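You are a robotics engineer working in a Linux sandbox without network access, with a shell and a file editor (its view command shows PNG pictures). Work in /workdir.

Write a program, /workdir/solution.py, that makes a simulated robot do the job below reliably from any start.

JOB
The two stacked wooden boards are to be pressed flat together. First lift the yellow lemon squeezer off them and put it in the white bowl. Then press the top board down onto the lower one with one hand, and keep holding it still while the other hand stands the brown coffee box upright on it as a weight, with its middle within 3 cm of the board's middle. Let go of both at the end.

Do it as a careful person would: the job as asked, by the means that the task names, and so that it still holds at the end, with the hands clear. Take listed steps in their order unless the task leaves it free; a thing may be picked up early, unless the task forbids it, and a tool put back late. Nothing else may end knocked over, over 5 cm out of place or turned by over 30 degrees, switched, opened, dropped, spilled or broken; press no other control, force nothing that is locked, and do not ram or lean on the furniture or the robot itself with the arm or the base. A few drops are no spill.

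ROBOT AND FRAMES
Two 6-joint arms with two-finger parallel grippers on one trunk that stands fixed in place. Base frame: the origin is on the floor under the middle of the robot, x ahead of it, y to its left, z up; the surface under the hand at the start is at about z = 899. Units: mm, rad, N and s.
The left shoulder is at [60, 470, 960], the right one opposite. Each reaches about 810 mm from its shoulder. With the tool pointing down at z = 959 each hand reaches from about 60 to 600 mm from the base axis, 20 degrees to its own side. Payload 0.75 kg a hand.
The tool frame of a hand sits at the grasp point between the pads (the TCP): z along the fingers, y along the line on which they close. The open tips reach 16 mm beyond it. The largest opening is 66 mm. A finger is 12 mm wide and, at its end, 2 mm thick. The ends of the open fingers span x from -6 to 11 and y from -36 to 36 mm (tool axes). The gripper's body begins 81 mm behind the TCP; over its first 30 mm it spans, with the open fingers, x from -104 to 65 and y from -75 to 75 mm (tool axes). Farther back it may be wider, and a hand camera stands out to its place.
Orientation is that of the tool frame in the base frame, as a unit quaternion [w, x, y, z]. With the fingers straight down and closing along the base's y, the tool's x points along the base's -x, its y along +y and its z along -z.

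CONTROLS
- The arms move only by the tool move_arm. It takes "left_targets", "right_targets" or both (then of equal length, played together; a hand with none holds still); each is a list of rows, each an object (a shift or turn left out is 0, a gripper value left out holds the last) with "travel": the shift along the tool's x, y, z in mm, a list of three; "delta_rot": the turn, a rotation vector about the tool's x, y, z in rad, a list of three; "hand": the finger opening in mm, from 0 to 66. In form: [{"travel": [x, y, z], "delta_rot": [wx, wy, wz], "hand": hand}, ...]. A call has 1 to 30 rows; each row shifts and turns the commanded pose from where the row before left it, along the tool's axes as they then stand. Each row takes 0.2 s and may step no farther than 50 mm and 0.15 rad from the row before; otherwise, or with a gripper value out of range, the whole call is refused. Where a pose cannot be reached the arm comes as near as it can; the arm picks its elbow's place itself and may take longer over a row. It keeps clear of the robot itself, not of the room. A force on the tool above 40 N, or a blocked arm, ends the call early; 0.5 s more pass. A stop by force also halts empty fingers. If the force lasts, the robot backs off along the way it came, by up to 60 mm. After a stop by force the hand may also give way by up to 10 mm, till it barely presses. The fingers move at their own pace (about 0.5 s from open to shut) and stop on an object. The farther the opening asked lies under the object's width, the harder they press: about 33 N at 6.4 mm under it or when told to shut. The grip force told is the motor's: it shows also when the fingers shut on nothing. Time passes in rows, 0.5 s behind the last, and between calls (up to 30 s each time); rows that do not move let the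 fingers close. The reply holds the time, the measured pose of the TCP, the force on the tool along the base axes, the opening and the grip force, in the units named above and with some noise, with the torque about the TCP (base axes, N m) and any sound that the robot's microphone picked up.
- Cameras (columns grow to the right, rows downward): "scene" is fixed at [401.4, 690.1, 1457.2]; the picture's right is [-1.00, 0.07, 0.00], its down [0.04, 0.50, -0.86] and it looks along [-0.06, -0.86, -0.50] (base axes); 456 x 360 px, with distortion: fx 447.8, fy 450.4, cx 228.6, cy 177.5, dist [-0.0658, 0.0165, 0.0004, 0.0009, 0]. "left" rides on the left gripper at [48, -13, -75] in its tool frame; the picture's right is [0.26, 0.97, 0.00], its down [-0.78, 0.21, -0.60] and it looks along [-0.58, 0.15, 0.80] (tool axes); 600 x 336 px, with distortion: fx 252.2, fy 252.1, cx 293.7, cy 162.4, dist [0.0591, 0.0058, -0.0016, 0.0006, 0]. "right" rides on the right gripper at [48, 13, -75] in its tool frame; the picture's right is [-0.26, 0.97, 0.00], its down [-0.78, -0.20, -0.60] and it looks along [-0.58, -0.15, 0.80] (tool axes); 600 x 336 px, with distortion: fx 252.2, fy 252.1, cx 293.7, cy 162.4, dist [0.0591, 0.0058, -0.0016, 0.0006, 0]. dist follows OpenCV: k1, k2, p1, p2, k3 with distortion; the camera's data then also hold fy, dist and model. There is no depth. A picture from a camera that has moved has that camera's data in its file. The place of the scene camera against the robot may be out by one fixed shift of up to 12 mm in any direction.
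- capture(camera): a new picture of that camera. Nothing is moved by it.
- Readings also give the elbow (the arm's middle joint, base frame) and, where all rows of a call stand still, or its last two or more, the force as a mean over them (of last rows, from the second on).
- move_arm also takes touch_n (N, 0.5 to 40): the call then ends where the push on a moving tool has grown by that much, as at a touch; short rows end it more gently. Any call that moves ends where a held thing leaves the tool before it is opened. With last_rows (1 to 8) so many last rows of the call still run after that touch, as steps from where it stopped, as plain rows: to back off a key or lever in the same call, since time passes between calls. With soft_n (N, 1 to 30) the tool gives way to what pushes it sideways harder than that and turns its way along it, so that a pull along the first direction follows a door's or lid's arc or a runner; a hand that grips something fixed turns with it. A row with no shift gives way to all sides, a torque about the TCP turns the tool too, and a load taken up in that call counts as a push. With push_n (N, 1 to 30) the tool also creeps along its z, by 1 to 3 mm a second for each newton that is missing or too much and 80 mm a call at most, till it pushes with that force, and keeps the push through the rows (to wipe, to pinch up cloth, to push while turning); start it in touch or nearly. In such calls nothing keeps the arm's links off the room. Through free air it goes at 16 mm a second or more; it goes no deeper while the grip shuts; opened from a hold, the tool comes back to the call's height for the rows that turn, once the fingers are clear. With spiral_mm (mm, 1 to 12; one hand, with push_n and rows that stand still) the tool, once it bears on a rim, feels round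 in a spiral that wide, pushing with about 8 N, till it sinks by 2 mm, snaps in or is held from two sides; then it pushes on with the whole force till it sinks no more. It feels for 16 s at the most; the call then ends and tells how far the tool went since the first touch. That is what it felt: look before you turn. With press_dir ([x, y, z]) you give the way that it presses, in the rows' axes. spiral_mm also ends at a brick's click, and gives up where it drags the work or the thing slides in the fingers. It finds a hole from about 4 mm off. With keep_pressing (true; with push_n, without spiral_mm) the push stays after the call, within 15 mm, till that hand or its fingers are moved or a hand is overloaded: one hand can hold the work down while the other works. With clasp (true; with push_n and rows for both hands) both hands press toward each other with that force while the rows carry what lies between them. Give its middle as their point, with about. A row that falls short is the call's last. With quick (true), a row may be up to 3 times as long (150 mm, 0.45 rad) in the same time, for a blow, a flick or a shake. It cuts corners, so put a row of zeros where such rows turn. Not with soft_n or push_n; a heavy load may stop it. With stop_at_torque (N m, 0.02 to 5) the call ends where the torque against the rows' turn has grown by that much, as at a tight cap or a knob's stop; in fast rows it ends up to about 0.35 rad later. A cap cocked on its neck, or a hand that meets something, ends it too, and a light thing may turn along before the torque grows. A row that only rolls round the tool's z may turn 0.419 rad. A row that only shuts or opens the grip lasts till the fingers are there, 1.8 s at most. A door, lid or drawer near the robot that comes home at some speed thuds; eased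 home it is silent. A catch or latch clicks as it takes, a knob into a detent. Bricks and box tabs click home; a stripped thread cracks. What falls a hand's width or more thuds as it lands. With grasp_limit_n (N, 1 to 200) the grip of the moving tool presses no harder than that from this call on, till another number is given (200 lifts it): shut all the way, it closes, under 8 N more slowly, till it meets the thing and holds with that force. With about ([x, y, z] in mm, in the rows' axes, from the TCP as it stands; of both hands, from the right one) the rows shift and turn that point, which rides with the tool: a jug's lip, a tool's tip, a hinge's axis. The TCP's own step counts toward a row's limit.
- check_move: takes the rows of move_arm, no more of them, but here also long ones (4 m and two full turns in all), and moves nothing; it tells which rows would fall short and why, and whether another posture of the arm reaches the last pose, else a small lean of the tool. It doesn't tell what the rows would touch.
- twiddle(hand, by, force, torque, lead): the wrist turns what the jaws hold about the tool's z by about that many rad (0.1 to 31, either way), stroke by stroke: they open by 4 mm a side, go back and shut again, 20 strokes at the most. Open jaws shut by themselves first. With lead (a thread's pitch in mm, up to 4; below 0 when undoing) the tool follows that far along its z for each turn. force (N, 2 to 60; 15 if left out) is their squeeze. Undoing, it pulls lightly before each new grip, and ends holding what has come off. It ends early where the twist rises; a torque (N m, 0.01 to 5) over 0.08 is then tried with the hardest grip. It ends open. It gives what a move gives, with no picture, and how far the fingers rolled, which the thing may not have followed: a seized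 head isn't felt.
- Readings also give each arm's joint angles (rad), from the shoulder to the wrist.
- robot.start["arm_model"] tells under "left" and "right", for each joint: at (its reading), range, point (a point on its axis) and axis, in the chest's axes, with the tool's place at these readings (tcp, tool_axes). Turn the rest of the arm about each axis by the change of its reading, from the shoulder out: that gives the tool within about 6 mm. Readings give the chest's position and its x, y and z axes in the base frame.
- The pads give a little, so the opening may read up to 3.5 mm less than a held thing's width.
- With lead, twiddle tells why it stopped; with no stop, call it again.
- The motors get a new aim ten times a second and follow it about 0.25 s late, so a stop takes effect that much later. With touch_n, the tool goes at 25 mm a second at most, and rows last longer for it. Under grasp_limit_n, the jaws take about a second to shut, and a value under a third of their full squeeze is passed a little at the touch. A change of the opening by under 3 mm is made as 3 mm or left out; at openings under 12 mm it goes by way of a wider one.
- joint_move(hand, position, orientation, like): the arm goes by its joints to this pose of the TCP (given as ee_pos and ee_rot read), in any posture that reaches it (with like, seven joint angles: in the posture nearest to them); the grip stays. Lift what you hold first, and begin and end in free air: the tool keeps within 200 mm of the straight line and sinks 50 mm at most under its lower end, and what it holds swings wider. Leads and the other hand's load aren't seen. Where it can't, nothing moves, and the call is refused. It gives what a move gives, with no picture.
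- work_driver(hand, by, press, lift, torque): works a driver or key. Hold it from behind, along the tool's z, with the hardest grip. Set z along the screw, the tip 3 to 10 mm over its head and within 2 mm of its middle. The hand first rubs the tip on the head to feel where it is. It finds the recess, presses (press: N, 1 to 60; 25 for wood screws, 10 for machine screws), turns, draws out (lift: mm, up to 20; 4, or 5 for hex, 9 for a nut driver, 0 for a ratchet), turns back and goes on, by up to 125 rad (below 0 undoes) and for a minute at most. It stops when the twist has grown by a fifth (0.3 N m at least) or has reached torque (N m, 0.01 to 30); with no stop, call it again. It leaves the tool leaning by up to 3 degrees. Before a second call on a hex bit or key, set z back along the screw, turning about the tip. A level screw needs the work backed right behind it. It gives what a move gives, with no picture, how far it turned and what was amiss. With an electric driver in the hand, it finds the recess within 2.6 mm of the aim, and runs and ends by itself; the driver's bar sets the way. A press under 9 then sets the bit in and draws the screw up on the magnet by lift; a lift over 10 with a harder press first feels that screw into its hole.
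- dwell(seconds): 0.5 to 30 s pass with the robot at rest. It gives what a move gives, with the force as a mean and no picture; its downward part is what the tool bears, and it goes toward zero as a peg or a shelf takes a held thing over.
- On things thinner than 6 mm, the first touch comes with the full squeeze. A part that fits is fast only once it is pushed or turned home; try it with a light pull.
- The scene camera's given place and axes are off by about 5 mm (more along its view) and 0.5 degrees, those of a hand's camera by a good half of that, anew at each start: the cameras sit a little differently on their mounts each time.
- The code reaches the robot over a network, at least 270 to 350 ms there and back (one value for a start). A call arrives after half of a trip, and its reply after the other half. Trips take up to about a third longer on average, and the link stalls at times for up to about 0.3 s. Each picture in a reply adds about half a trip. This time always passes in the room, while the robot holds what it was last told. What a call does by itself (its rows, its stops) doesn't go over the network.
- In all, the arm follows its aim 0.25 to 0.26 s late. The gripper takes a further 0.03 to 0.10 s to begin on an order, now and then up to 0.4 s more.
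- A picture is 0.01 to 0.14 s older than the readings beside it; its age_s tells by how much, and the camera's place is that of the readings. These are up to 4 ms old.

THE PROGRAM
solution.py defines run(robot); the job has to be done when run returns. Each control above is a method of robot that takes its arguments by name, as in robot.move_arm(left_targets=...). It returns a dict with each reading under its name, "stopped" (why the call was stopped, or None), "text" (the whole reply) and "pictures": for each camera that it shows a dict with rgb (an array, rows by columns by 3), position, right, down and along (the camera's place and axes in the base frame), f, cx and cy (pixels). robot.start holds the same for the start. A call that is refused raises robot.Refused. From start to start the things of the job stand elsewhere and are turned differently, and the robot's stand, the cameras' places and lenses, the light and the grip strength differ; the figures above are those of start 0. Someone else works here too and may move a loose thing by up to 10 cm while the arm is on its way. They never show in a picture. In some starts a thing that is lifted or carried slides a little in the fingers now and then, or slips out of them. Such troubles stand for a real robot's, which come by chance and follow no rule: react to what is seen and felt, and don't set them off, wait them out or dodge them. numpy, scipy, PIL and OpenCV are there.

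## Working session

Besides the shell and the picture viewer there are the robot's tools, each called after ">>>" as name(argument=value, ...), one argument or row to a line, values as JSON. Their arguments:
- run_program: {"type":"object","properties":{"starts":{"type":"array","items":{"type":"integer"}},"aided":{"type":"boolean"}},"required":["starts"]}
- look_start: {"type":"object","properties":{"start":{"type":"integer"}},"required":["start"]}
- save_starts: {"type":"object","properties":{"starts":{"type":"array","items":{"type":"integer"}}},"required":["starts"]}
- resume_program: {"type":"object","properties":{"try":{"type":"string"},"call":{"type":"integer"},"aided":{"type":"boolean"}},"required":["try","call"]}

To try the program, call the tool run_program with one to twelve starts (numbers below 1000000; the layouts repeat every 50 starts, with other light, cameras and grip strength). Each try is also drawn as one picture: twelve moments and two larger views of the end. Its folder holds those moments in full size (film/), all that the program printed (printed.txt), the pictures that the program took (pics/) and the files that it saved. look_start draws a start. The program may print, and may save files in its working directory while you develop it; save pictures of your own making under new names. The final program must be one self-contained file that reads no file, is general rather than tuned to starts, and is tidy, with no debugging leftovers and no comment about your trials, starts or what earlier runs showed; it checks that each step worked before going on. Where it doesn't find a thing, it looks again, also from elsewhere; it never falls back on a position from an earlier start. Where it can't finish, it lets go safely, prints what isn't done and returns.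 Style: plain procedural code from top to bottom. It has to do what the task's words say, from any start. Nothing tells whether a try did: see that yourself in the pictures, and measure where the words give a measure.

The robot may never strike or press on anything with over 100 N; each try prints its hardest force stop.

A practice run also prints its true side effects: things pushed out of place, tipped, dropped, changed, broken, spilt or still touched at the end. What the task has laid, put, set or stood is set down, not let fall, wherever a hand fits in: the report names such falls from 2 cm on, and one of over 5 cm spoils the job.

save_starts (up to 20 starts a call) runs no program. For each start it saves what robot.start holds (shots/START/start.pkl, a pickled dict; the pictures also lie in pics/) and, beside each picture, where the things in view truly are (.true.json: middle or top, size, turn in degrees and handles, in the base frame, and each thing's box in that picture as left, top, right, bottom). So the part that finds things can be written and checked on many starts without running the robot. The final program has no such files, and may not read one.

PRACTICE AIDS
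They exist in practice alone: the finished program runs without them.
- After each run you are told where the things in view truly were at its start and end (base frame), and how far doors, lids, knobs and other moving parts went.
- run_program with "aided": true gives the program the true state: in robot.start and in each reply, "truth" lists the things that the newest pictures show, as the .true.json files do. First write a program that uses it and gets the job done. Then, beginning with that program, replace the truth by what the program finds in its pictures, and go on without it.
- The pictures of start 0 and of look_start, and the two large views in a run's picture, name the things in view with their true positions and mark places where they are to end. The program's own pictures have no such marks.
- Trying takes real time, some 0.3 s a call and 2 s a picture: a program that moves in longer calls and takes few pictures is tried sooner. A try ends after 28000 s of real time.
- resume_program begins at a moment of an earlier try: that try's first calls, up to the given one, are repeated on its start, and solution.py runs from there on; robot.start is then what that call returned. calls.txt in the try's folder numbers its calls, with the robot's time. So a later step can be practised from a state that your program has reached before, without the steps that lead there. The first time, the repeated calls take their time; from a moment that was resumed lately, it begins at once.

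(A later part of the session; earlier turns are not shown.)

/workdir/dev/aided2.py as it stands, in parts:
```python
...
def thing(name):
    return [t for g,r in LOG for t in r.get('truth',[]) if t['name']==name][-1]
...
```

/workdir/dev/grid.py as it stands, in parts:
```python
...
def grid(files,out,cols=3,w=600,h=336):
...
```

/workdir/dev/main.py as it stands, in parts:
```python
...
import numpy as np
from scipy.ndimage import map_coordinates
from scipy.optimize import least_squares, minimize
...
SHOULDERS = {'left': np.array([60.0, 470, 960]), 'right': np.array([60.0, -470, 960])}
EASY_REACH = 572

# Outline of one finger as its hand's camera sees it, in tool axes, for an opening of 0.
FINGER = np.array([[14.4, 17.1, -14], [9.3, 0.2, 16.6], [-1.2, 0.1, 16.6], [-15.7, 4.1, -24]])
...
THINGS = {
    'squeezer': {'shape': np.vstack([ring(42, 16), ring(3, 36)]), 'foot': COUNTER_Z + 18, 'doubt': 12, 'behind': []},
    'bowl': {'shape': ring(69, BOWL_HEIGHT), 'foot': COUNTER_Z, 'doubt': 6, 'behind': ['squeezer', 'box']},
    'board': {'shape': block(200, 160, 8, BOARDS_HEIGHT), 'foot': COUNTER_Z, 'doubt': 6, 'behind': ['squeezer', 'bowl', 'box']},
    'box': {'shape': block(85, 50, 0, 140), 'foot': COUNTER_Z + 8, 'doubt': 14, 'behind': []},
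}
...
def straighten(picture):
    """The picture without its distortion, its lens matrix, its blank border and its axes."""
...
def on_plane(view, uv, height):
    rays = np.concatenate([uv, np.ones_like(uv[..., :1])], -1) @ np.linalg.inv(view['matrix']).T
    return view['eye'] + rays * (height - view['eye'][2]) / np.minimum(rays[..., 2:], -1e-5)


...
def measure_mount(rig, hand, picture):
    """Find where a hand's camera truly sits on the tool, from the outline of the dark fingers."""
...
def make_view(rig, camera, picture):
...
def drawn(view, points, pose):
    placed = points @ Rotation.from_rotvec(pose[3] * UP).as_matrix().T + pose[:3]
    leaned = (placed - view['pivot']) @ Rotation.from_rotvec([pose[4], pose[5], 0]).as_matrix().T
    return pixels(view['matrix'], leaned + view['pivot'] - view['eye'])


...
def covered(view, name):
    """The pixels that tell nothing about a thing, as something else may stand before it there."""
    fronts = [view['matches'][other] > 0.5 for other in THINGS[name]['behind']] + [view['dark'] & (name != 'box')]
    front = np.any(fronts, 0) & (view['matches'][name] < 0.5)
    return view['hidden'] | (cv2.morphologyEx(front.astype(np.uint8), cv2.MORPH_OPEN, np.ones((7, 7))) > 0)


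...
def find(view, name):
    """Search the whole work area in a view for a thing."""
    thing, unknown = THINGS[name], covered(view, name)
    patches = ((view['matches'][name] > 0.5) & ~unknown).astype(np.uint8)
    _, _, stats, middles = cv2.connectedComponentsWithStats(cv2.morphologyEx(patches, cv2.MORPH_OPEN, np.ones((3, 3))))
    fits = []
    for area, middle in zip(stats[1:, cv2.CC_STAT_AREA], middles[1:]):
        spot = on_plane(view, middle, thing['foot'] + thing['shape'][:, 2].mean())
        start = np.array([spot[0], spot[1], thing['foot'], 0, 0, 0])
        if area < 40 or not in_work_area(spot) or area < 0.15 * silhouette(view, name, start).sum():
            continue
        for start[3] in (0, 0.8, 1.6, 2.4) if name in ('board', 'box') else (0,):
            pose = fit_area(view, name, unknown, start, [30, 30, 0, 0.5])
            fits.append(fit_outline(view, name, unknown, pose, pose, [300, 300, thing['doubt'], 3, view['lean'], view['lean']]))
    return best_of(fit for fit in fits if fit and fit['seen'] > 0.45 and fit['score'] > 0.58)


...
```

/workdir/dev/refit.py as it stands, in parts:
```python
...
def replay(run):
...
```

>>> run_program(
  starts=[6,11,12,13,14,15,16,17,18,19],
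  aided=true,
)

```text
start 6: the program ran to its end; ended at 133 s after 78 calls; force stops 0; side effects: none; picture: runs/010_start6/film.png
truly, at the start (base frame, mm): lemon squeezer middle [440.0, 0.0, 942.0], turned 90.0 degrees; cereal bowl middle [457.0, -186.0, 930.0], turned 166.0 degrees; wooden board middle [440.0, 0.0, 918.0], turned -180.0 degrees; ground coffee box middle [379.0, 240.0, 970.0], turned 90.0 degrees; wooden board middle [440.0, 0.0, 906.0], turned -180.0 degrees; kitchen timer middle [388.0, -330.0, 912.0], turned -90.0 degrees; bread roll middle [468.0, 330.0, 923.0]; red mug middle [650.0, -228.0, 946.0], turned -85.0 degrees; egg middle [361.0, 510.0, 924.0], turned -121.0 degrees
truly, at the end (base frame, mm): lemon squeezer middle [456.0, -187.0, 925.0], turned 75.0 degrees; cereal bowl middle [458.0, -187.0, 930.0], turned 166.0 degrees; wooden board middle [442.0, 2.0, 918.0], turned -180.0 degrees; ground coffee box middle [450.0, -1.0, 994.0], turned 86.0 degrees; wooden board middle [441.0, 1.0, 906.0], turned -180.0 degrees; bread roll middle [468.0, 330.0, 923.0]; kitchen timer dial middle [388.0, -330.0, 932.0], turned to 0.0 degrees (shut 0.0, open 327.0); kitchen timer middle [388.0, -330.0, 912.0], turned -90.0 degrees; dinner plate middle [688.0, 150.0, 912.0], turned -93.0 degrees; red mug middle [650.0, -228.0, 946.0], turned -85.0 degrees; cloth drawer middle [512.0, 155.0, 737.0], slid to -0.0 (shut 0.0, open 408.0)
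truly, parts that move: dishwasher start button slides from 0 (shut) to 2 (open) mm: -0 at the start, -0 to -0 on the way, -0 at the end; sandwich press plate turns from 0 (shut) to 100 (open) degrees: -0 at the start, -0 to -0 on the way, -0 at the end; kitchen timer dial turns from 0 (shut) to 327 (open) degrees: 0 at the start, 0 to 0 on the way, 0 at the end; mini oven timer dial turns from 0 (shut) to 270 (open) degrees: -0 at the start, -0 to -0 on the way, -0 at the end; cloth drawer slides from 0 (shut) to 408 (open) mm: -0 at the start, -0 to -0 on the way, -0 at the end

start 11: the program ran to its end; ended at 115 s after 67 calls; force stops 0; side effects: none; picture: runs/010_start11/film.png
truly, at the start (base frame, mm): lemon squeezer middle [440.0, 0.0, 942.0], turned 90.0 degrees; cereal bowl middle [419.0, -177.0, 930.0], turned -97.0 degrees; wooden board middle [440.0, 0.0, 918.0], turned 180.0 degrees; ground coffee box middle [500.0, 213.0, 970.0], turned 90.0 degrees; wooden board middle [440.0, 0.0, 906.0], turned 180.0 degrees; kitchen timer dial middle [388.0, -330.0, 932.0], turned to 0.0 degrees (shut 0.0, open 327.0); kitchen timer middle [388.0, -330.0, 912.0], turned -90.0 degrees; bread roll middle [468.0, 330.0, 923.0]; red mug middle [650.0, -229.0, 946.0], turned -85.0 degrees
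truly, at the end (base frame, mm): lemon squeezer middle [418.0, -178.0, 925.0], turned 78.0 degrees; cereal bowl middle [419.0, -177.0, 930.0], turned -97.0 degrees; wooden board middle [441.0, 1.0, 918.0], turned 180.0 degrees; ground coffee box middle [442.0, -1.0, 994.0], turned 88.0 degrees; wooden board middle [440.0, 0.0, 906.0], turned 180.0 degrees; bread roll middle [468.0, 330.0, 923.0]; kitchen timer dial middle [388.0, -330.0, 932.0], turned to 0.0 degrees (shut 0.0, open 327.0); kitchen timer middle [388.0, -330.0, 912.0], turned -90.0 degrees; dinner plate middle [688.0, 150.0, 912.0], turned -93.0 degrees; red mug middle [650.0, -229.0, 946.0], turned -85.0 degrees; cloth drawer middle [512.0, 155.0, 737.0], slid to -0.0 (shut 0.0, open 408.0)
truly, parts that move: kitchen timer dial turns from 0 (shut) to 327 (open) degrees: 0 at the start, 0 to 0 on the way, 0 at the end; dishwasher start button slides from 0 (shut) to 2 (open) mm: -0 at the start, -0 to -0 on the way, -0 at the end; cloth drawer slides from 0 (shut) to 408 (open) mm: -0 at the start, -0 to -0 on the way, -0 at the end; mini oven timer dial turns from 0 (shut) to 270 (open) degrees: -0 at the start, -0 to -0 on the way, -0 at the end; sandwich press plate turns from 0 (shut) to 100 (open) degrees: -0 at the start, -0 to -0 on the way, -0 at the end

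start 12: the program ran to its end; ended at 124 s after 72 calls; force stops 0; side effects: none; picture: runs/010_start12/film.png
truly, at the start (base frame, mm): lemon squeezer middle [490.0, 50.0, 942.0], turned 90.0 degrees; cereal bowl middle [493.0, -133.0, 930.0], turned -21.0 degrees; wooden board middle [490.0, 50.0, 918.0], turned 180.0 degrees; ground coffee box middle [539.0, 225.0, 970.0], turned 90.0 degrees; wooden board middle [490.0, 50.0, 906.0], turned 180.0 degrees; kitchen timer dial middle [438.0, -280.0, 932.0], turned to 0.0 degrees (shut 0.0, open 327.0); kitchen timer middle [438.0, -280.0, 912.0], turned -90.0 degrees; bread roll middle [518.0, 380.0, 923.0]; egg middle [411.0, 560.0, 924.0], turned -121.0 degrees
truly, at the end (base frame, mm): lemon squeezer middle [491.0, -132.0, 925.0], turned 79.0 degrees; cereal bowl middle [492.0, -131.0, 930.0], turned -18.0 degrees; wooden board middle [491.0, 51.0, 918.0], turned -180.0 degrees; ground coffee box middle [496.0, 45.0, 994.0], turned 88.0 degrees; wooden board middle [491.0, 50.0, 906.0], turned -180.0 degrees; bread roll middle [518.0, 380.0, 923.0]; kitchen timer dial middle [438.0, -280.0, 932.0], turned to 0.0 degrees (shut 0.0, open 327.0); kitchen timer middle [438.0, -280.0, 912.0], turned -90.0 degrees; dinner plate middle [738.0, 200.0, 912.0], turned -93.0 degrees; red mug middle [700.0, -179.0, 946.0], turned -85.0 degrees
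truly, parts that move: kitchen timer dial turns from 0 (shut) to 327 (open) degrees: 0 at the start, 0 to 0 on the way, 0 at the end; dishwasher start button slides from 0 (shut) to 2 (open) mm: -0 at the start, -0 to -0 on the way, -0 at the end; sandwich press plate turns from 0 (shut) to 100 (open) degrees: -0 at the start, -0 to -0 on the way, -0 at the end; cloth drawer slides from 0 (shut) to 408 (open) mm: -0 at the start, -0 to -0 on the way, -0 at the end; mini oven temperature dial turns from 0 (shut) to 270 (open) degrees: -0 at the start, -0 to -0 on the way, -0 at the end; mini oven timer dial turns from 0 (shut) to 270 (open) degrees: -0 at the start, -0 to -0 on the way, -0 at the end

start 13: the program ran to its end; ended at 145 s after 88 calls; force stops 0; side effects: none; picture: runs/010_start13/film.png
truly, at the start (base frame, mm): lemon squeezer middle [440.0, -50.0, 942.0], turned 90.0 degrees; cereal bowl middle [479.0, -245.0, 930.0], turned 99.0 degrees; wooden board middle [440.0, -50.0, 918.0], turned 180.0 degrees; ground coffee box middle [434.0, 111.0, 970.0], turned 90.0 degrees; kitchen timer dial middle [388.0, -380.0, 932.0], turned to 0.0 degrees (shut 0.0, open 327.0); kitchen timer middle [388.0, -380.0, 912.0], turned -90.0 degrees; wooden board middle [440.0, -50.0, 906.0], turned 180.0 degrees; bread roll middle [468.0, 280.0, 923.0]; red mug middle [650.0, -279.0, 946.0], turned -85.0 degrees; egg middle [361.0, 460.0, 924.0], turned -121.0 degrees; cloth drawer middle [512.0, 105.0, 737.0], slid to -0.0 (shut 0.0, open 408.0)
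truly, at the end (base frame, mm): lemon squeezer middle [478.0, -245.0, 925.0], turned 74.0 degrees; cereal bowl middle [478.0, -244.0, 930.0], turned 99.0 degrees; wooden board middle [441.0, -49.0, 918.0], turned 180.0 degrees; ground coffee box middle [438.0, -50.0, 994.0], turned 103.0 degrees; wooden board middle [440.0, -50.0, 906.0], turned 180.0 degrees; bread roll middle [468.0, 280.0, 923.0]; kitchen timer dial middle [388.0, -380.0, 932.0], turned to 0.0 degrees (shut 0.0, open 327.0); kitchen timer middle [388.0, -380.0, 912.0], turned -90.0 degrees; dinner plate middle [688.0, 100.0, 912.0], turned -93.0 degrees; egg middle [361.0, 460.0, 924.0], turned -121.0 degrees; red mug middle [650.0, -279.0, 946.0], turned -85.0 degrees; cloth drawer middle [512.0, 105.0, 737.0], slid to -0.0 (shut 0.0, open 408.0); small egg tray middle [358.0, 480.0, 911.0], turned -90.0 degrees
truly, parts that move: kitchen timer dial turns from 0 (shut) to 327 (open) degrees: 0 at the start, 0 to 0 on the way, 0 at the end; cloth drawer slides from 0 (shut) to 408 (open) mm: -0 at the start, -0 to -0 on the way, -0 at the end; mini oven temperature dial turns from 0 (shut) to 270 (open) degrees: -0 at the start, -0 to -0 on the way, -0 at the end; mini oven timer dial turns from 0 (shut) to 270 (open) degrees: -0 at the start, -0 to -0 on the way, -0 at the end; dishwasher start button slides from 0 (shut) to 2 (open) mm: -0 at the start, -0 to -0 on the way, -0 at the end; sandwich press plate turns from 0 (shut) to 100 (open) degrees: -0 at the start, -0 to -0 on the way, -0 at the end

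start 14: the program ran to its end; ended at 115 s after 67 calls; force stops 0; side effects: none; picture: runs/010_start14/film.png
truly, at the start (base frame, mm): lemon squeezer middle [440.0, 50.0, 942.0], turned 90.0 degrees; cereal bowl middle [472.0, -127.0, 930.0], turned 100.0 degrees; wooden board middle [440.0, 50.0, 918.0], turned 180.0 degrees; ground coffee box middle [481.0, 255.0, 970.0], turned 90.0 degrees; kitchen timer dial middle [388.0, -280.0, 932.0], turned to 0.0 degrees (shut 0.0, open 327.0); wooden board middle [440.0, 50.0, 906.0], turned 180.0 degrees; kitchen timer middle [388.0, -280.0, 912.0], turned -90.0 degrees; bread roll middle [468.0, 380.0, 923.0]; red mug middle [650.0, -179.0, 946.0], turned -85.0 degrees; egg middle [361.0, 560.0, 924.0], turned -121.0 degrees
truly, at the end (base frame, mm): lemon squeezer middle [467.0, -127.0, 925.0], turned 81.0 degrees; cereal bowl middle [467.0, -127.0, 930.0], turned 99.0 degrees; wooden board middle [441.0, 51.0, 918.0], turned -180.0 degrees; ground coffee box middle [441.0, 47.0, 994.0], turned 91.0 degrees; wooden board middle [440.0, 50.0, 906.0], turned -180.0 degrees; kitchen timer dial middle [388.0, -280.0, 932.0], turned to 0.0 degrees (shut 0.0, open 327.0); kitchen timer middle [388.0, -280.0, 912.0], turned -90.0 degrees; bread roll middle [468.0, 380.0, 923.0]; red mug middle [650.0, -179.0, 946.0], turned -85.0 degrees; dinner plate middle [688.0, 200.0, 912.0], turned -93.0 degrees
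truly, parts that move: kitchen timer dial turns from 0 (shut) to 327 (open) degrees: 0 at the start, 0 to 0 on the way, 0 at the end; sandwich press plate turns from 0 (shut) to 100 (open) degrees: -0 at the start, -0 to -0 on the way, -0 at the end; cloth drawer slides from 0 (shut) to 408 (open) mm: -0 at the start, -0 to -0 on the way, -0 at the end; mini oven timer dial turns from 0 (shut) to 270 (open) degrees: -0 at the start, -0 to -0 on the way, -0 at the end

start 15: the program ran to its end; ended at 113 s after 66 calls; force stops 0; side effects: none; picture: runs/010_start15/film.png
truly, at the start (base frame, mm): lemon squeezer middle [440.0, 0.0, 942.0], turned 90.0 degrees; cereal bowl middle [459.0, -184.0, 930.0], turned 108.0 degrees; wooden board middle [440.0, 0.0, 918.0], turned 180.0 degrees; ground coffee box middle [480.0, 149.0, 970.0], turned 90.0 degrees; kitchen timer dial middle [388.0, -330.0, 932.0], turned to 0.0 degrees (shut 0.0, open 327.0); kitchen timer middle [388.0, -330.0, 912.0], turned -90.0 degrees; wooden board middle [440.0, 0.0, 906.0], turned 180.0 degrees; bread roll middle [468.0, 330.0, 923.0]; red mug middle [650.0, -229.0, 946.0], turned -85.0 degrees; egg middle [361.0, 510.0, 924.0], turned -121.0 degrees
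truly, at the end (base frame, mm): lemon squeezer middle [458.0, -185.0, 925.0], turned 74.0 degrees; cereal bowl middle [459.0, -184.0, 930.0], turned 108.0 degrees; wooden board middle [443.0, 1.0, 918.0], turned -180.0 degrees; ground coffee box middle [441.0, -3.0, 994.0], turned 92.0 degrees; wooden board middle [442.0, 1.0, 906.0], turned -180.0 degrees; bread roll middle [468.0, 330.0, 923.0]; kitchen timer dial middle [388.0, -330.0, 932.0], turned to 0.0 degrees (shut 0.0, open 327.0); kitchen timer middle [388.0, -330.0, 912.0], turned -90.0 degrees; red mug middle [650.0, -229.0, 946.0], turned -85.0 degrees; dinner plate middle [688.0, 150.0, 912.0], turned -93.0 degrees; egg middle [361.0, 510.0, 924.0], turned -121.0 degrees
truly, parts that move: kitchen timer dial turns from 0 (shut) to 327 (open) degrees: 0 at the start, 0 to 0 on the way, 0 at the end; mini oven timer dial turns from 0 (shut) to 270 (open) degrees: -0 at the start, -0 to -0 on the way, -0 at the end; dishwasher start button slides from 0 (shut) to 2 (open) mm: -0 at the start, -0 to -0 on the way, -0 at the end; sandwich press plate turns from 0 (shut) to 100 (open) degrees: -0 at the start, -0 to -0 on the way, -0 at the end; cloth drawer slides from 0 (shut) to 408 (open) mm: -0 at the start, -0 to -0 on the way, -0 at the end

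start 16: the program ran to its end; ended at 125 s after 72 calls; force stops 0; side effects: none; picture: runs/010_start16/film.png
truly, at the start (base frame, mm): lemon squeezer middle [440.0, 0.0, 942.0], turned 90.0 degrees; cereal bowl middle [502.0, -183.0, 930.0], turned 168.0 degrees; wooden board middle [440.0, 0.0, 918.0], turned 180.0 degrees; ground coffee box middle [504.0, 220.0, 970.0], turned 90.0 degrees; wooden board middle [440.0, 0.0, 906.0], turned 180.0 degrees; kitchen timer middle [388.0, -330.0, 912.0], turned -90.0 degrees; bread roll middle [468.0, 330.0, 923.0]; red mug middle [650.0, -229.0, 946.0], turned -85.0 degrees
truly, at the end (base frame, mm): lemon squeezer middle [502.0, -184.0, 925.0], turned 71.0 degrees; cereal bowl middle [502.0, -183.0, 930.0], turned 168.0 degrees; wooden board middle [441.0, 1.0, 918.0], turned -180.0 degrees; ground coffee box middle [436.0, -3.0, 994.0], turned 92.0 degrees; wooden board middle [441.0, 1.0, 906.0], turned -180.0 degrees; kitchen timer dial middle [388.0, -330.0, 932.0], turned to 0.0 degrees (shut 0.0, open 327.0); bread roll middle [468.0, 330.0, 923.0]; kitchen timer middle [388.0, -330.0, 912.0], turned -90.0 degrees; red mug middle [650.0, -229.0, 946.0], turned -85.0 degrees; dinner plate middle [688.0, 150.0, 912.0], turned -93.0 degrees
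truly, parts that move: mini oven temperature dial turns from 0 (shut) to 270 (open) degrees: 0 at the start, 0 to 0 on the way, 0 at the end; dishwasher start button slides from 0 (shut) to 2 (open) mm: -0 at the start, -0 to -0 on the way, -0 at the end; sandwich press plate turns from 0 (shut) to 100 (open) degrees: -0 at the start, -0 to -0 on the way, -0 at the end; cloth drawer slides from 0 (shut) to 408 (open) mm: -0 at the start, -0 to -0 on the way, -0 at the end; kitchen timer dial turns from 0 (shut) to 327 (open) degrees: 0 at the start, 0 to 0 on the way, 0 at the end

start 17: the program ran to its end; ended at 121 s after 70 calls; force stops 0; side effects: none; picture: runs/010_start17/film.png
truly, at the start (base frame, mm): lemon squeezer middle [440.0, 0.0, 942.0], turned 90.0 degrees; cereal bowl middle [493.0, -185.0, 930.0], turned -155.0 degrees; wooden board middle [440.0, 0.0, 918.0], turned 180.0 degrees; ground coffee box middle [381.0, 182.0, 970.0], turned 90.0 degrees; wooden board middle [440.0, 0.0, 906.0], turned 180.0 degrees; bread roll middle [468.0, 330.0, 923.0]; kitchen timer dial middle [388.0, -330.0, 932.0], turned to 0.0 degrees (shut 0.0, open 327.0); kitchen timer middle [388.0, -330.0, 912.0], turned -90.0 degrees; egg middle [361.0, 510.0, 924.0], turned -121.0 degrees; small egg tray middle [358.0, 530.0, 911.0], turned -90.0 degrees; dinner plate middle [688.0, 150.0, 912.0], turned -93.0 degrees; cloth drawer middle [512.0, 155.0, 737.0], slid to -0.0 (shut 0.0, open 408.0); egg middle [362.0, 557.0, 924.0], turned -154.0 degrees; red mug middle [650.0, -229.0, 946.0], turned -85.0 degrees
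truly, at the end (base frame, mm): lemon squeezer middle [491.0, -192.0, 925.0], turned 75.0 degrees; cereal bowl middle [492.0, -191.0, 930.0], turned -153.0 degrees; wooden board middle [442.0, 2.0, 918.0], turned 180.0 degrees; ground coffee box middle [446.0, -6.0, 994.0], turned 90.0 degrees; wooden board middle [441.0, 1.0, 906.0], turned -180.0 degrees; bread roll middle [468.0, 330.0, 923.0]; kitchen timer dial middle [388.0, -330.0, 932.0], turned to 0.0 degrees (shut 0.0, open 327.0); kitchen timer middle [388.0, -330.0, 912.0], turned -90.0 degrees; dinner plate middle [688.0, 150.0, 912.0], turned -93.0 degrees; red mug middle [650.0, -229.0, 946.0], turned -85.0 degrees; cloth drawer middle [512.0, 155.0, 737.0], slid to -0.0 (shut 0.0, open 408.0)
truly, parts that move: kitchen timer dial turns from 0 (shut) to 327 (open) degrees: 0 at the start, 0 to 0 on the way, 0 at the end; cloth drawer slides from 0 (shut) to 408 (open) mm: -0 at the start, -0 to -0 on the way, -0 at the end; sandwich press plate turns from 0 (shut) to 100 (open) degrees: -0 at the start, -0 to -0 on the way, -0 at the end; mini oven timer dial turns from 0 (shut) to 270 (open) degrees: -0 at the start, -0 to -0 on the way, -0 at the end

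start 18: the program ran to its end; ended at 149 s after 89 calls; force stops 0; side effects: none; picture: runs/010_start18/film.png
truly, at the start (base frame, mm): lemon squeezer middle [440.0, -50.0, 942.0], turned 90.0 degrees; cereal bowl middle [372.0, -222.0, 930.0], turned 88.0 degrees; wooden board middle [440.0, -50.0, 918.0], turned 180.0 degrees; ground coffee box middle [497.0, 147.0, 970.0], turned 90.0 degrees; wooden board middle [440.0, -50.0, 906.0], turned 180.0 degrees; kitchen timer dial middle [388.0, -380.0, 932.0], turned to 0.0 degrees (shut 0.0, open 327.0); kitchen timer middle [388.0, -380.0, 912.0], turned -90.0 degrees; bread roll middle [468.0, 280.0, 923.0]; red mug middle [650.0, -279.0, 946.0], turned -85.0 degrees
truly, at the end (base frame, mm): lemon squeezer middle [369.0, -221.0, 925.0], turned 83.0 degrees; cereal bowl middle [370.0, -221.0, 930.0], turned 89.0 degrees; wooden board middle [441.0, -49.0, 918.0], turned 180.0 degrees; ground coffee box middle [439.0, -47.0, 994.0], turned 101.0 degrees; wooden board middle [440.0, -50.0, 906.0], turned 180.0 degrees; bread roll middle [468.0, 280.0, 923.0]; kitchen timer dial middle [388.0, -380.0, 932.0], turned to 0.0 degrees (shut 0.0, open 327.0); kitchen timer middle [388.0, -380.0, 912.0], turned -90.0 degrees; dinner plate middle [688.0, 100.0, 912.0], turned -93.0 degrees; egg middle [361.0, 460.0, 924.0], turned -121.0 degrees; red mug middle [650.0, -279.0, 946.0], turned -85.0 degrees; cloth drawer middle [512.0, 105.0, 737.0], slid to -0.0 (shut 0.0, open 408.0); small egg tray middle [358.0, 480.0, 911.0], turned -90.0 degrees
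truly, parts that move: kitchen timer dial turns from 0 (shut) to 327 (open) degrees: 0 at the start, 0 to 0 on the way, 0 at the end; mini oven temperature dial turns from 0 (shut) to 270 (open) degrees: -0 at the start, -0 to -0 on the way, -0 at the end; mini oven timer dial turns from 0 (shut) to 270 (open) degrees: -0 at the start, -0 to -0 on the way, -0 at the end; dishwasher start button slides from 0 (shut) to 2 (open) mm: -0 at the start, -0 to -0 on the way, -0 at the end; cloth drawer slides from 0 (shut) to 408 (open) mm: -0 at the start, -0 to -0 on the way, -0 at the end; sandwich press plate turns from 0 (shut) to 100 (open) degrees: -0 at the start, -0 to -0 on the way, -0 at the end

start 19: the program ran to its end; ended at 112 s after 65 calls; force stops 0; side effects: none; picture: runs/010_start19/film.png
truly, at the start (base frame, mm): lemon squeezer middle [440.0, -50.0, 942.0], turned 90.0 degrees; cereal bowl middle [470.0, -238.0, 930.0], turned -7.0 degrees; wooden board middle [440.0, -50.0, 918.0], turned 180.0 degrees; ground coffee box middle [321.0, 122.0, 970.0], turned 90.0 degrees; kitchen timer dial middle [388.0, -380.0, 932.0], turned to 0.0 degrees (shut 0.0, open 327.0); wooden board middle [440.0, -50.0, 906.0], turned 180.0 degrees; kitchen timer middle [388.0, -380.0, 912.0], turned -90.0 degrees; bread roll middle [468.0, 280.0, 923.0]; red mug middle [650.0, -279.0, 946.0], turned -85.0 degrees; egg middle [361.0, 460.0, 924.0], turned -121.0 degrees; small egg tray middle [358.0, 480.0, 911.0], turned -90.0 degrees
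truly, at the end (base frame, mm): lemon squeezer middle [469.0, -237.0, 925.0], turned 75.0 degrees; cereal bowl middle [470.0, -238.0, 930.0], turned -7.0 degrees; wooden board middle [442.0, -48.0, 918.0], turned -180.0 degrees; ground coffee box middle [441.0, -54.0, 994.0], turned 104.0 degrees; wooden board middle [441.0, -49.0, 906.0], turned -180.0 degrees; bread roll middle [468.0, 280.0, 923.0]; kitchen timer dial middle [388.0, -380.0, 932.0], turned to 0.0 degrees (shut 0.0, open 327.0); kitchen timer middle [388.0, -380.0, 912.0], turned -90.0 degrees; dinner plate middle [688.0, 100.0, 912.0], turned -93.0 degrees; red mug middle [650.0, -279.0, 946.0], turned -85.0 degrees; cloth drawer middle [512.0, 105.0, 737.0], slid to -0.0 (shut 0.0, open 408.0)
truly, parts that move: kitchen timer dial turns from 0 (shut) to 327 (open) degrees: 0 at the start, 0 to 0 on the way, 0 at the end; dishwasher start button slides from 0 (shut) to 2 (open) mm: -0 at the start, -0 to -0 on the way, -0 at the end; sandwich press plate turns from 0 (shut) to 100 (open) degrees: -0 at the start, -0 to -0 on the way, -0 at the end; cloth drawer slides from 0 (shut) to 408 (open) mm: -0 at the start, -0 to -0 on the way, -0 at the end
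```

```bash
cd /workdir && cat > dev/digest.py <<'EOF'
import sys,glob,re,itertools,numpy as np
for run in sorted(sum([glob.glob(a) for a in sys.argv[1:]],[])):
    T=open(run+'/trace.txt').read().splitlines();out=[]
    T=[l for l in T if not l.startswith('0 ')]
    for l in T:
        if 'STOP' in l: out.append(re.sub(r'<\S+','',l)[:130])
        elif 'None' in l: out.append(l.strip()[:60])
        elif 'shift' in l:
            v=np.array(re.search(r'shift \[(.*?)\]',l).group(1).split(),float)
            if np.hypot(*v[:2])>16 or v[2]<-9 and 'box' in l: out.append(re.sub(r' +',' ',l)[:130])
        elif 'CHECK' in l: out.append(l.strip())
    mv=[l.split() for l in T if ' mv ' in l]
    for k,g in itertools.groupby(mv,key=lambda f:(f[4],)):
        g=list(g)
        if len(g)>4 and int(g[-1][0])-int(g[0][0])==len(g)-1: out.append('%s long settle %s x%d'%(g[0][0],k[0],len(g)))
    print(run,'|',open(run+'/printed.txt').read().strip());print('\n'.join('    '+o for o in out))
EOF
python3 dev/digest.py 'runs/010*'
```

```text
runs/010_start11 | 
    CHECK measured [ 3. -2.] true [ 1. -2.]
runs/010_start12 | 
    8 follow squeezer at [516 16 921] yaw -29 lean [ 2.4 -3.3] seen 0.72 score 0.42 shift [ 29.4 -34.8 -2.6] err [-9 -5 -3]
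    CHECK measured [ 7. -6.] true [ 5. -6.]
    45 long settle close_in:420<take_box:537 x7
runs/010_start13 | 
    CHECK measured [ 18. -41.] true [-1. -6.]
    CHECK measured [-1. -3.] true [-3. -1.]
runs/010_start14 | 
    49     follow box None
    51     follow box None
    53     follow box None
    55     follow box None
    CHECK measured [ 4. -4.] true [ 0. -4.]
runs/010_start15 | 
    33 follow board at [434 7 904] yaw 178 lean [ 5.2 -1. ] seen 0.74 score 0.69 shift [-13.3 10.4 1.6] err [-6 7 4]
    CHECK measured [ 1. -5.] true [-2. -4.]
runs/010_start16 | 
    CHECK measured [-1. -3.] true [-5. -4.]
    44 long settle close_in:420<take_box:537 x8
runs/010_start17 | 
    CHECK measured [ 8. -7.] true [ 4. -8.]
    45 long settle close_in:420<take_box:537 x6
runs/010_start18 | 
    63     find box None
    CHECK measured [-0. -2.] true [-2.  1.]
runs/010_start19 | 
    8 follow squeezer at [408 -34 925] yaw 13 lean [2.4 0.4] seen 0.69 score 0.79 shift [-20.2 7.4 0.1] err [-5 2 1]
    CHECK measured [ 2. -7.] true [-1. -6.]
runs/010_start6 | 
    13   mv r t23 rise:365 [440, -2, 1009] F[10, 14, 7] w9.9  STOP stopped in row 7 (right hand): the held thing left the tool; the co
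    CHECK measured [12. -7.] true [ 9. -3.]
```

```bash
cd /workdir && grep -n -B4 -A1 "CHECK" runs/010_start13/trace.txt | head -7 | cut -c1-170; grep -n -B3 "find box None" runs/010_start18/trace.txt | tail -4 | cut -c1-170; sed -n '/^44 /,/^56 /p' runs/010_start14/trace.txt | cut -c1-170; grep "close_in:420<take_box" runs/010_start1[267]/trace.txt | cut -c1-150;  ls runs/010_start13/pics | head -40; cat dev/grid.py
```

```text
87-59   mv l t102 box_on_middle:578<stand_box_on_board:602 [356, 110, 1140] F[-2, 2, -11] w65.8   
88-60 cap left box_on_middle:579<stand_box_on_board:602 squeezer[478, -245, 925] t0 box[440, -55, 994] t0
89-60     follow board at [431 -50 894] yaw -3 lean [ 1.5 -1. ] seen 0.74 score 0.79 shift [-2.5  0.4 -2.7] err [-10  -1  -6]
90-60     find box at [448 -83 915] yaw 91 lean [-0. -1.] seen 1.00 score 0.66 err [  8 -28  -9]
91:     CHECK measured [ 18. -41.] true [-1. -6.]
92-61   mv l t104 seek:396<stand_box_on_board:593 [374, 81, 1142] F[-14, 14, -12] w65.8   
--
90-62   mv l t108 box_on_middle:578<stand_box_on_board:602 [371, 104, 1140] F[1, -1, -7] w65.6   
91-63 cap left box_on_middle:579<stand_box_on_board:602 squeezer[369, -221, 925] t0 box[439, -51, 994] t0
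92-63     follow board at [441 -44 892] yaw -0 lean [ 2.5 -0.1] seen 0.67 score 0.76 shift [-3.1  0.8 -2.4] err [ 0  5 -8]
93:63     find box None
44   mv l t76 close_in:420<take_box:537 [479, 253, 1002] F[2, 1, 6] w66.0   
45   mv l t77 close_in:420<take_box:537 [479, 252, 999] F[2, 1, 6] w66.0   
46   mv l t79 take_box:538<stand_box_on_board:596 [478, 252, 996] F[1, 2, 4] w49.3   
47   mv l t81 lower_onto_board:561<stand_box_on_board:598 [480, 252, 1034] F[1, -1, -12] w49.3   
48   mv l t82 lower_onto_board:561<stand_box_on_board:598 [478, 253, 1055] F[2, 0, -11] w49.0   
49 cap left box_hang:549<lower_onto_board:564 squeezer[467, -127, 925] t0 box[480, 256, 1032] t1
49     follow box None
50   mv l t85 lower_onto_board:561<stand_box_on_board:598 [462, 180, 1064] F[-7, 4, -9] w49.0   
51 cap left box_hang:549<lower_onto_board:564 squeezer[467, -127, 925] t0 box[464, 183, 1040] t1
51     follow box None
52   mv l t88 lower_onto_board:561<stand_box_on_board:598 [451, 109, 1066] F[-16, 11, -7] w49.0   
53 cap left box_hang:549<lower_onto_board:564 squeezer[467, -127, 925] t0 box[453, 112, 1041] t2
53     follow box None
54   mv l t91 lower_onto_board:561<stand_box_on_board:598 [440, 46, 1055] F[-16, 13, -8] w49.0   
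55 cap left box_hang:549<lower_onto_board:564 squeezer[467, -127, 925] t0 box[441, 48, 1030] t0
55     follow box None
56   mv l t93 lower_onto_board:569<stand_box_on_board:598 [441, 45, 1042] F[4, -2, 4] w49.0   
runs/010_start12/trace.txt:45   mv l t80 close_in:420<take_box:537 [546, 226, 1006] F[4, 0, 6] w66.1   
runs/010_start12/trace.txt:46   mv l t81 close_in:420<take_box:537 [542, 224, 1000] F[7, 0, 5] w66.1   
runs/010_start12/trace.txt:47   mv l t82 close_in:420<take_box:537 [542, 224, 998] F[10, -2, 4] w66.1   
runs/010_start12/trace.txt:48   mv l t84 close_in:420<take_box:537 [542, 224, 997] F[0, -1, -2] w66.1   
runs/010_start12/trace.txt:49   mv l t84 close_in:420<take_box:537 [542, 226, 998] F[8, -2, -3] w66.1   
runs/010_start12/trace.txt:50   mv l t86 close_in:420<take_box:537 [542, 226, 999] F[-4, 0, -9] w66.1   
runs/010_start12/trace.txt:51   mv l t87 close_in:420<take_box:537 [543, 226, 1001] F[12, -2, -4] w66.1   
runs/010_start16/trace.txt:44   mv l t80 close_in:420<take_box:537 [515, 222, 1017] F[4, 0, 6] w65.9   
runs/010_start16/trace.txt:45   mv l t81 close_in:420<take_box:537 [511, 222, 1008] F[8, -1, 5] w65.9   
runs/010_start16/trace.txt:46   mv l t82 close_in:420<take_box:537 [511, 222, 1008] F[8, -1, 4] w65.9   
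runs/010_start16/trace.txt:47   mv l t83 close_in:420<take_box:537 [509, 221, 1008] F[-5, 0, -4] w65.9   
runs/010_start16/trace.txt:48   mv l t84 close_in:420<take_box:537 [510, 222, 1009] F[-10, 2, -6] w65.9   
runs/010_start16/trace.txt:49   mv l t85 close_in:420<take_box:537 [511, 222, 1009] F[7, -2, -3] w65.9   
runs/010_start16/trace.txt:50   mv l t86 close_in:420<take_box:537 [512, 223, 1009] F[12, -3, -1] w65.9   
runs/010_start16/trace.txt:51   mv l t88 close_in:420<take_box:537 [512, 223, 1011] F[12, -4, -4] w65.9   
runs/010_start17/trace.txt:45   mv l t80 close_in:420<take_box:537 [388, 182, 1007] F[2, 1, 5] w66.1   
runs/010_start17/trace.txt:46   mv l t81 close_in:420<take_box:537 [383, 181, 1001] F[6, -2, 4] w66.1   
runs/010_start17/trace.txt:47   mv l t82 close_in:420<take_box:537 [382, 181, 1001] F[3, -3, -1] w66.1   
runs/010_start17/trace.txt:48   mv l t83 close_in:420<take_box:537 [382, 183, 1000] F[3, -2, -4] w66.1   
runs/010_start17/trace.txt:49   mv l t84 close_in:420<take_box:537 [383, 183, 1001] F[8, -4, -3] w66.1   
runs/010_start17/trace.txt:50   mv l t86 close_in:420<take_box:537 [384, 184, 1003] F[4, 0, -6] w66.1   
000_left.json
000_left.png
000_right.json
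000_right.png
000_scene.json
000_scene.png
004_right.json
004_right.png
006_right.json
006_right.png
010_right.json
010_right.png
013_right.json
013_right.png
021_right.json
021_right.png
033_right.json
033_right.png
036_right.json
036_right.png
038_right.json
038_right.png
046_left.json
046_left.png
049_left.json
049_left.png
051_left.json
051_left.png
054_left.json
054_left.png
060_left.json
060_left.png
064_left.json
064_left.png
066_left.json
066_left.png
069_left.json
069_left.png
077_left.json
077_left.png
import sys,cv2,numpy as np,os
def grid(files,out,cols=3,w=600,h=336):
    ims=[]
    for f in files:
        im=cv2.imread(f) if isinstance(f,str) else f
        s=min(w/im.shape[1],h/im.shape[0]); im=cv2.resize(im,None,fx=s,fy=s,interpolation=cv2.INTER_CUBIC if s>1 else cv2.INTER_AREA)
        c=np.zeros((h,w,3),np.uint8); c[:im.shape[0],:im.shape[1]]=im[:h,:w]
        if isinstance(f,str): cv2.putText(c,os.path.basename(f)[:-4],(5,h-8),0,0.6,(0,255,0),2)
        ims.append(c)
    while len(ims)%cols: ims.append(np.zeros((h,w,3),np.uint8))
    cv2.imwrite(out,np.vstack([np.hstack(ims[i:i+cols]) for i in range(0,len(ims),cols)]))
if __name__=='__main__':
    grid(sys.argv[3:],sys.argv[1],int(sys.argv[2]))
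```

```bash
cd /workdir && cat > dev/viewfit.py <<'EOF'
# python3 dev/viewfit.py out.png name run:idx ...   -> picture with fits + match map
import sys,pickle,numpy as np,cv2
sys.path.insert(0,'dev')
import main as M
from grid import grid
def load(run,idx):
    L=pickle.load(open(run+'/log.pkl','rb'))
    rig={'now':L[0][1],'mounts':{},'tints':{}}
    P=L[0][1]['pictures']
    for h in('left','right'): rig['mounts'][h]=M.measure_mount(rig,h,P[h])
    for c,p in P.items(): M.make_view(rig,c,p)
    w,r=L[idx];(c,p),=r['pictures'].items()
    rig['now']=[x for ww,x in L[:idx] if not ww.startswith('cap')][-1]
    return rig,c,p,r,M.make_view(rig,c,p)
if __name__=='__main__':
    ims=[];name=sys.argv[2]
    for a in sys.argv[3:]:
        run,idx=a.split(':');run='runs/'+run;idx=int(idx)
        rig,c,p,r,view=load(run,idx)
        im=np.ascontiguousarray(M.straighten(p)[0][...,::-1].clip(0,255).astype(np.uint8))
        for i,fn,nm,aa,k,pose in pickle.load(open(run+'/fits.pkl','rb')):
            if i==idx and pose is not None:
                cv2.polylines(im,[cv2.convexHull(M.drawn(view,M.THINGS[nm]['shape'],pose).round().astype(np.int32))],True,(0,255,0),1)
        m=(np.dstack([view['matches'][name]]*3)*255).astype(np.uint8);m[M.covered(view,name)]=(120,0,0)
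        ims+=[im,m]
    grid(ims,sys.argv[1],2)
EOF
python3 dev/viewfit.py /tmp/v.png box 010_start13:60 010_start18:63 010_start14:49 010_start13:51
```

```text
Traceback (most recent call last):
  File "/workdir/dev/viewfit.py", line 19, in <module>
    rig,c,p,r,view=load(run,idx)
                   ~~~~^^^^^^^^^
  File "/workdir/dev/viewfit.py", line 12, in load
    w,r=L[idx];(c,p),=r['pictures'].items()
               ^^^^^^
ValueError: not enough values to unpack (expected 1, got 0)
```

View /tmp/v.png

```text
The path /tmp/v.png does not exist. Please provide a valid path.
```

```bash
cd /workdir && python3 dev/viewfit.py /tmp/v.png box 010_start13:60 010_start18:63 010_start14:49 010_start13:66; grep -c . runs/010_start13/trace.txt; grep "cap left" runs/010_start13/trace.txt | cut -c1-60
```

```text
129
36 cap left seek:397<stand_box_on_board:589 squeezer[478, -2
38 cap left seek:397<stand_box_on_board:593 squeezer[478, -2
40 cap left close_in:414<take_box:537 squeezer[478, -245, 92
42 cap left close_in:414<take_box:537 squeezer[478, -245, 92
47 cap left box_hang:549<lower_onto_board:564 squeezer[478, 
50 cap left box_hang:549<lower_onto_board:564 squeezer[478, 
52 cap left box_hang:549<lower_onto_board:564 squeezer[478, 
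54 cap left box_hang:549<lower_onto_board:564 squeezer[478, 
60 cap left box_on_middle:579<stand_box_on_board:602 squeeze
62 cap left seek:397<stand_box_on_board:593 squeezer[478, -2
64 cap left close_in:414<take_box:537 squeezer[478, -245, 92
67 cap left close_in:414<take_box:537 squeezer[478, -245, 92
72 cap left box_hang:549<lower_onto_board:564 squeezer[478, 
74 cap left box_hang:549<lower_onto_board:564 squeezer[478, 
76 cap left box_hang:549<lower_onto_board:564 squeezer[478, 
79 cap left box_hang:549<lower_onto_board:564 squeezer[478, 
85 cap left box_on_middle:579<stand_box_on_board:602 squeezeTraceback (most recent call last):
  File "/workdir/dev/viewfit.py", line 19, in <module>
    rig,c,p,r,view=load(run,idx)
                   ~~~~^^^^^^^^^
  File "/workdir/dev/viewfit.py", line 12, in load
    w,r=L[idx];(c,p),=r['pictures'].items()
               ^^^^^^
ValueError: not enough values to unpack (expected 1, got 0)
```

```bash
cd /workdir && python3 dev/viewfit.py /tmp/v.png box 010_start13:60 010_start18:63 010_start14:49 010_start13:50
```

```text
(no output)
```

View /tmp/v.png

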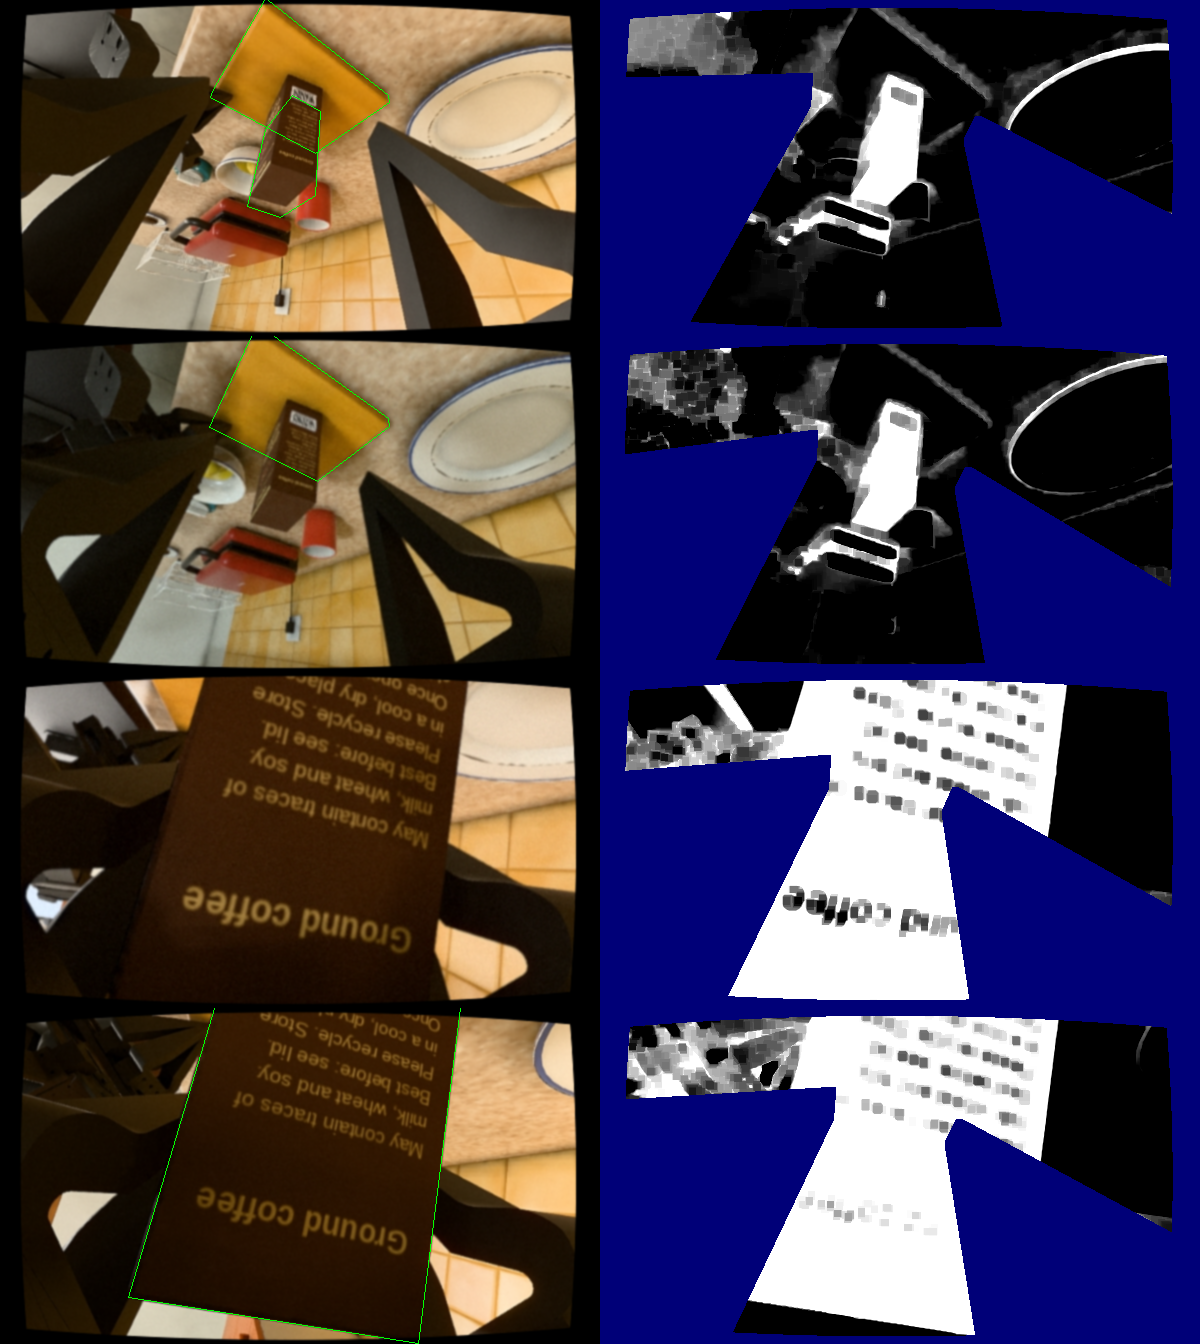

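```bash
cd /workdir && python3 - <<'EOF'
p='/workdir/dev/main.py'
s=open(p).read()
def rep(a,b):
    global s
    assert s.count(a)==1,(s.count(a),a)
    s=s.replace(a,b)
rep("from scipy.ndimage import map_coordinates","from scipy.ndimage import center_of_mass, map_coordinates")
rep("""    _, _, stats, middles = cv2.connectedComponentsWithStats(cv2.morphologyEx(patches, cv2.MORPH_OPEN, np.ones((3, 3))))
    fits = []
    for area, middle in zip(stats[1:, cv2.CC_STAT_AREA], middles[1:]):
        spot = on_plane(view, middle, thing['foot'] + thing['shape'][:, 2].mean())
""","""    patches = cv2.morphologyEx(patches, cv2.MORPH_OPEN, np.ones((3, 3)))
    count, labels, stats, _ = cv2.connectedComponentsWithStats(patches)
    middles = center_of_mass(cv2.distanceTransform(patches, cv2.DIST_L2, 3) ** POW, labels, range(1, count))
    fits = []
    for area, (row, column) in zip(stats[1:, cv2.CC_STAT_AREA], middles):
        spot = on_plane(view, np.array([column, row]), thing['foot'] + thing['shape'][:, 2].mean())
""")
rep("EASY_REACH = 572\n","EASY_REACH = 572\nPOW=1\n")
open(p,'w').write(s)
EOF
cat > dev/regress.py <<'EOF'
# re-run find() on all logged pictures in which it was (or could be) used
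import sys,glob,pickle,time,numpy as np
sys.path.insert(0,'dev')
import main as M
from refit import replay
NM={'lemon squeezer':'squeezer','cereal bowl':'bowl','wooden board':'board','ground coffee box':'box'}
if __name__=='__main__':
    if hasattr(M,'POW'): M.POW=float(sys.argv[1])
    bad=[];n=0;t0=time.process_time();sc={}
    for run in sorted(sum([glob.glob(a) for a in sys.argv[2:]],[])):
        F=pickle.load(open(run+'/fits.pkl','rb'))
        for i,w,c,rig,p,r in replay(run):
            names={nm for j,fn,nm,a,k,pose in F if j==i and fn=='find'}|({'box'} if 'box_on_middle' in w else set())
            if not names: continue
            view=M.make_view(rig,c,p);T={NM[t['name']]:t for t in r.get('truth',[])[::-1] if t['name'] in NM}
            for nm in names:
                if nm not in T: continue
                f=M.find(view,nm);n+=1
                e=f and np.hypot(*(f['at'][:2]-T[nm]['centre'][:2]))
                if not f or e>24 or f['score']<0.7: bad.append('%s:%d %s %s'%(run[5:],i,nm,f and 'err %.0f score %.2f'%(e,f['score'])))
    print(sys.argv[1],n,'finds',round((time.process_time()-t0)/n,2),'s each');print('\n'.join(bad))
EOF
export OMP_NUM_THREADS=1 OPENBLAS_NUM_THREADS=1; (python3 dev/regress.py 1 'runs/00[78]*' 'runs/010*' > /tmp/r1.txt &  python3 dev/regress.py 2 'runs/00[78]*' 'runs/010*' > /tmp/r2.txt; wait); cat /tmp/r1.txt /tmp/r2.txt
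```

```text
1 167 finds 0.21 s each
007_start7:36 board err 11 score 0.68
007_start7:38 board err 6 score 0.69
007_start7:63 box err 14 score 0.62
008_start4:67 board err 9 score 0.67
010_start13:60 box err 31 score 0.66
010_start18:63 box None
010_start18:86 box None
2 167 finds 0.2 s each
007_start7:36 board err 11 score 0.68
007_start7:38 board err 6 score 0.69
007_start7:63 box err 46 score 0.61
008_start4:67 board err 9 score 0.68
010_start13:60 box err 26 score 0.61
010_start18:63 box err 27 score 0.59
010_start18:86 box None
```

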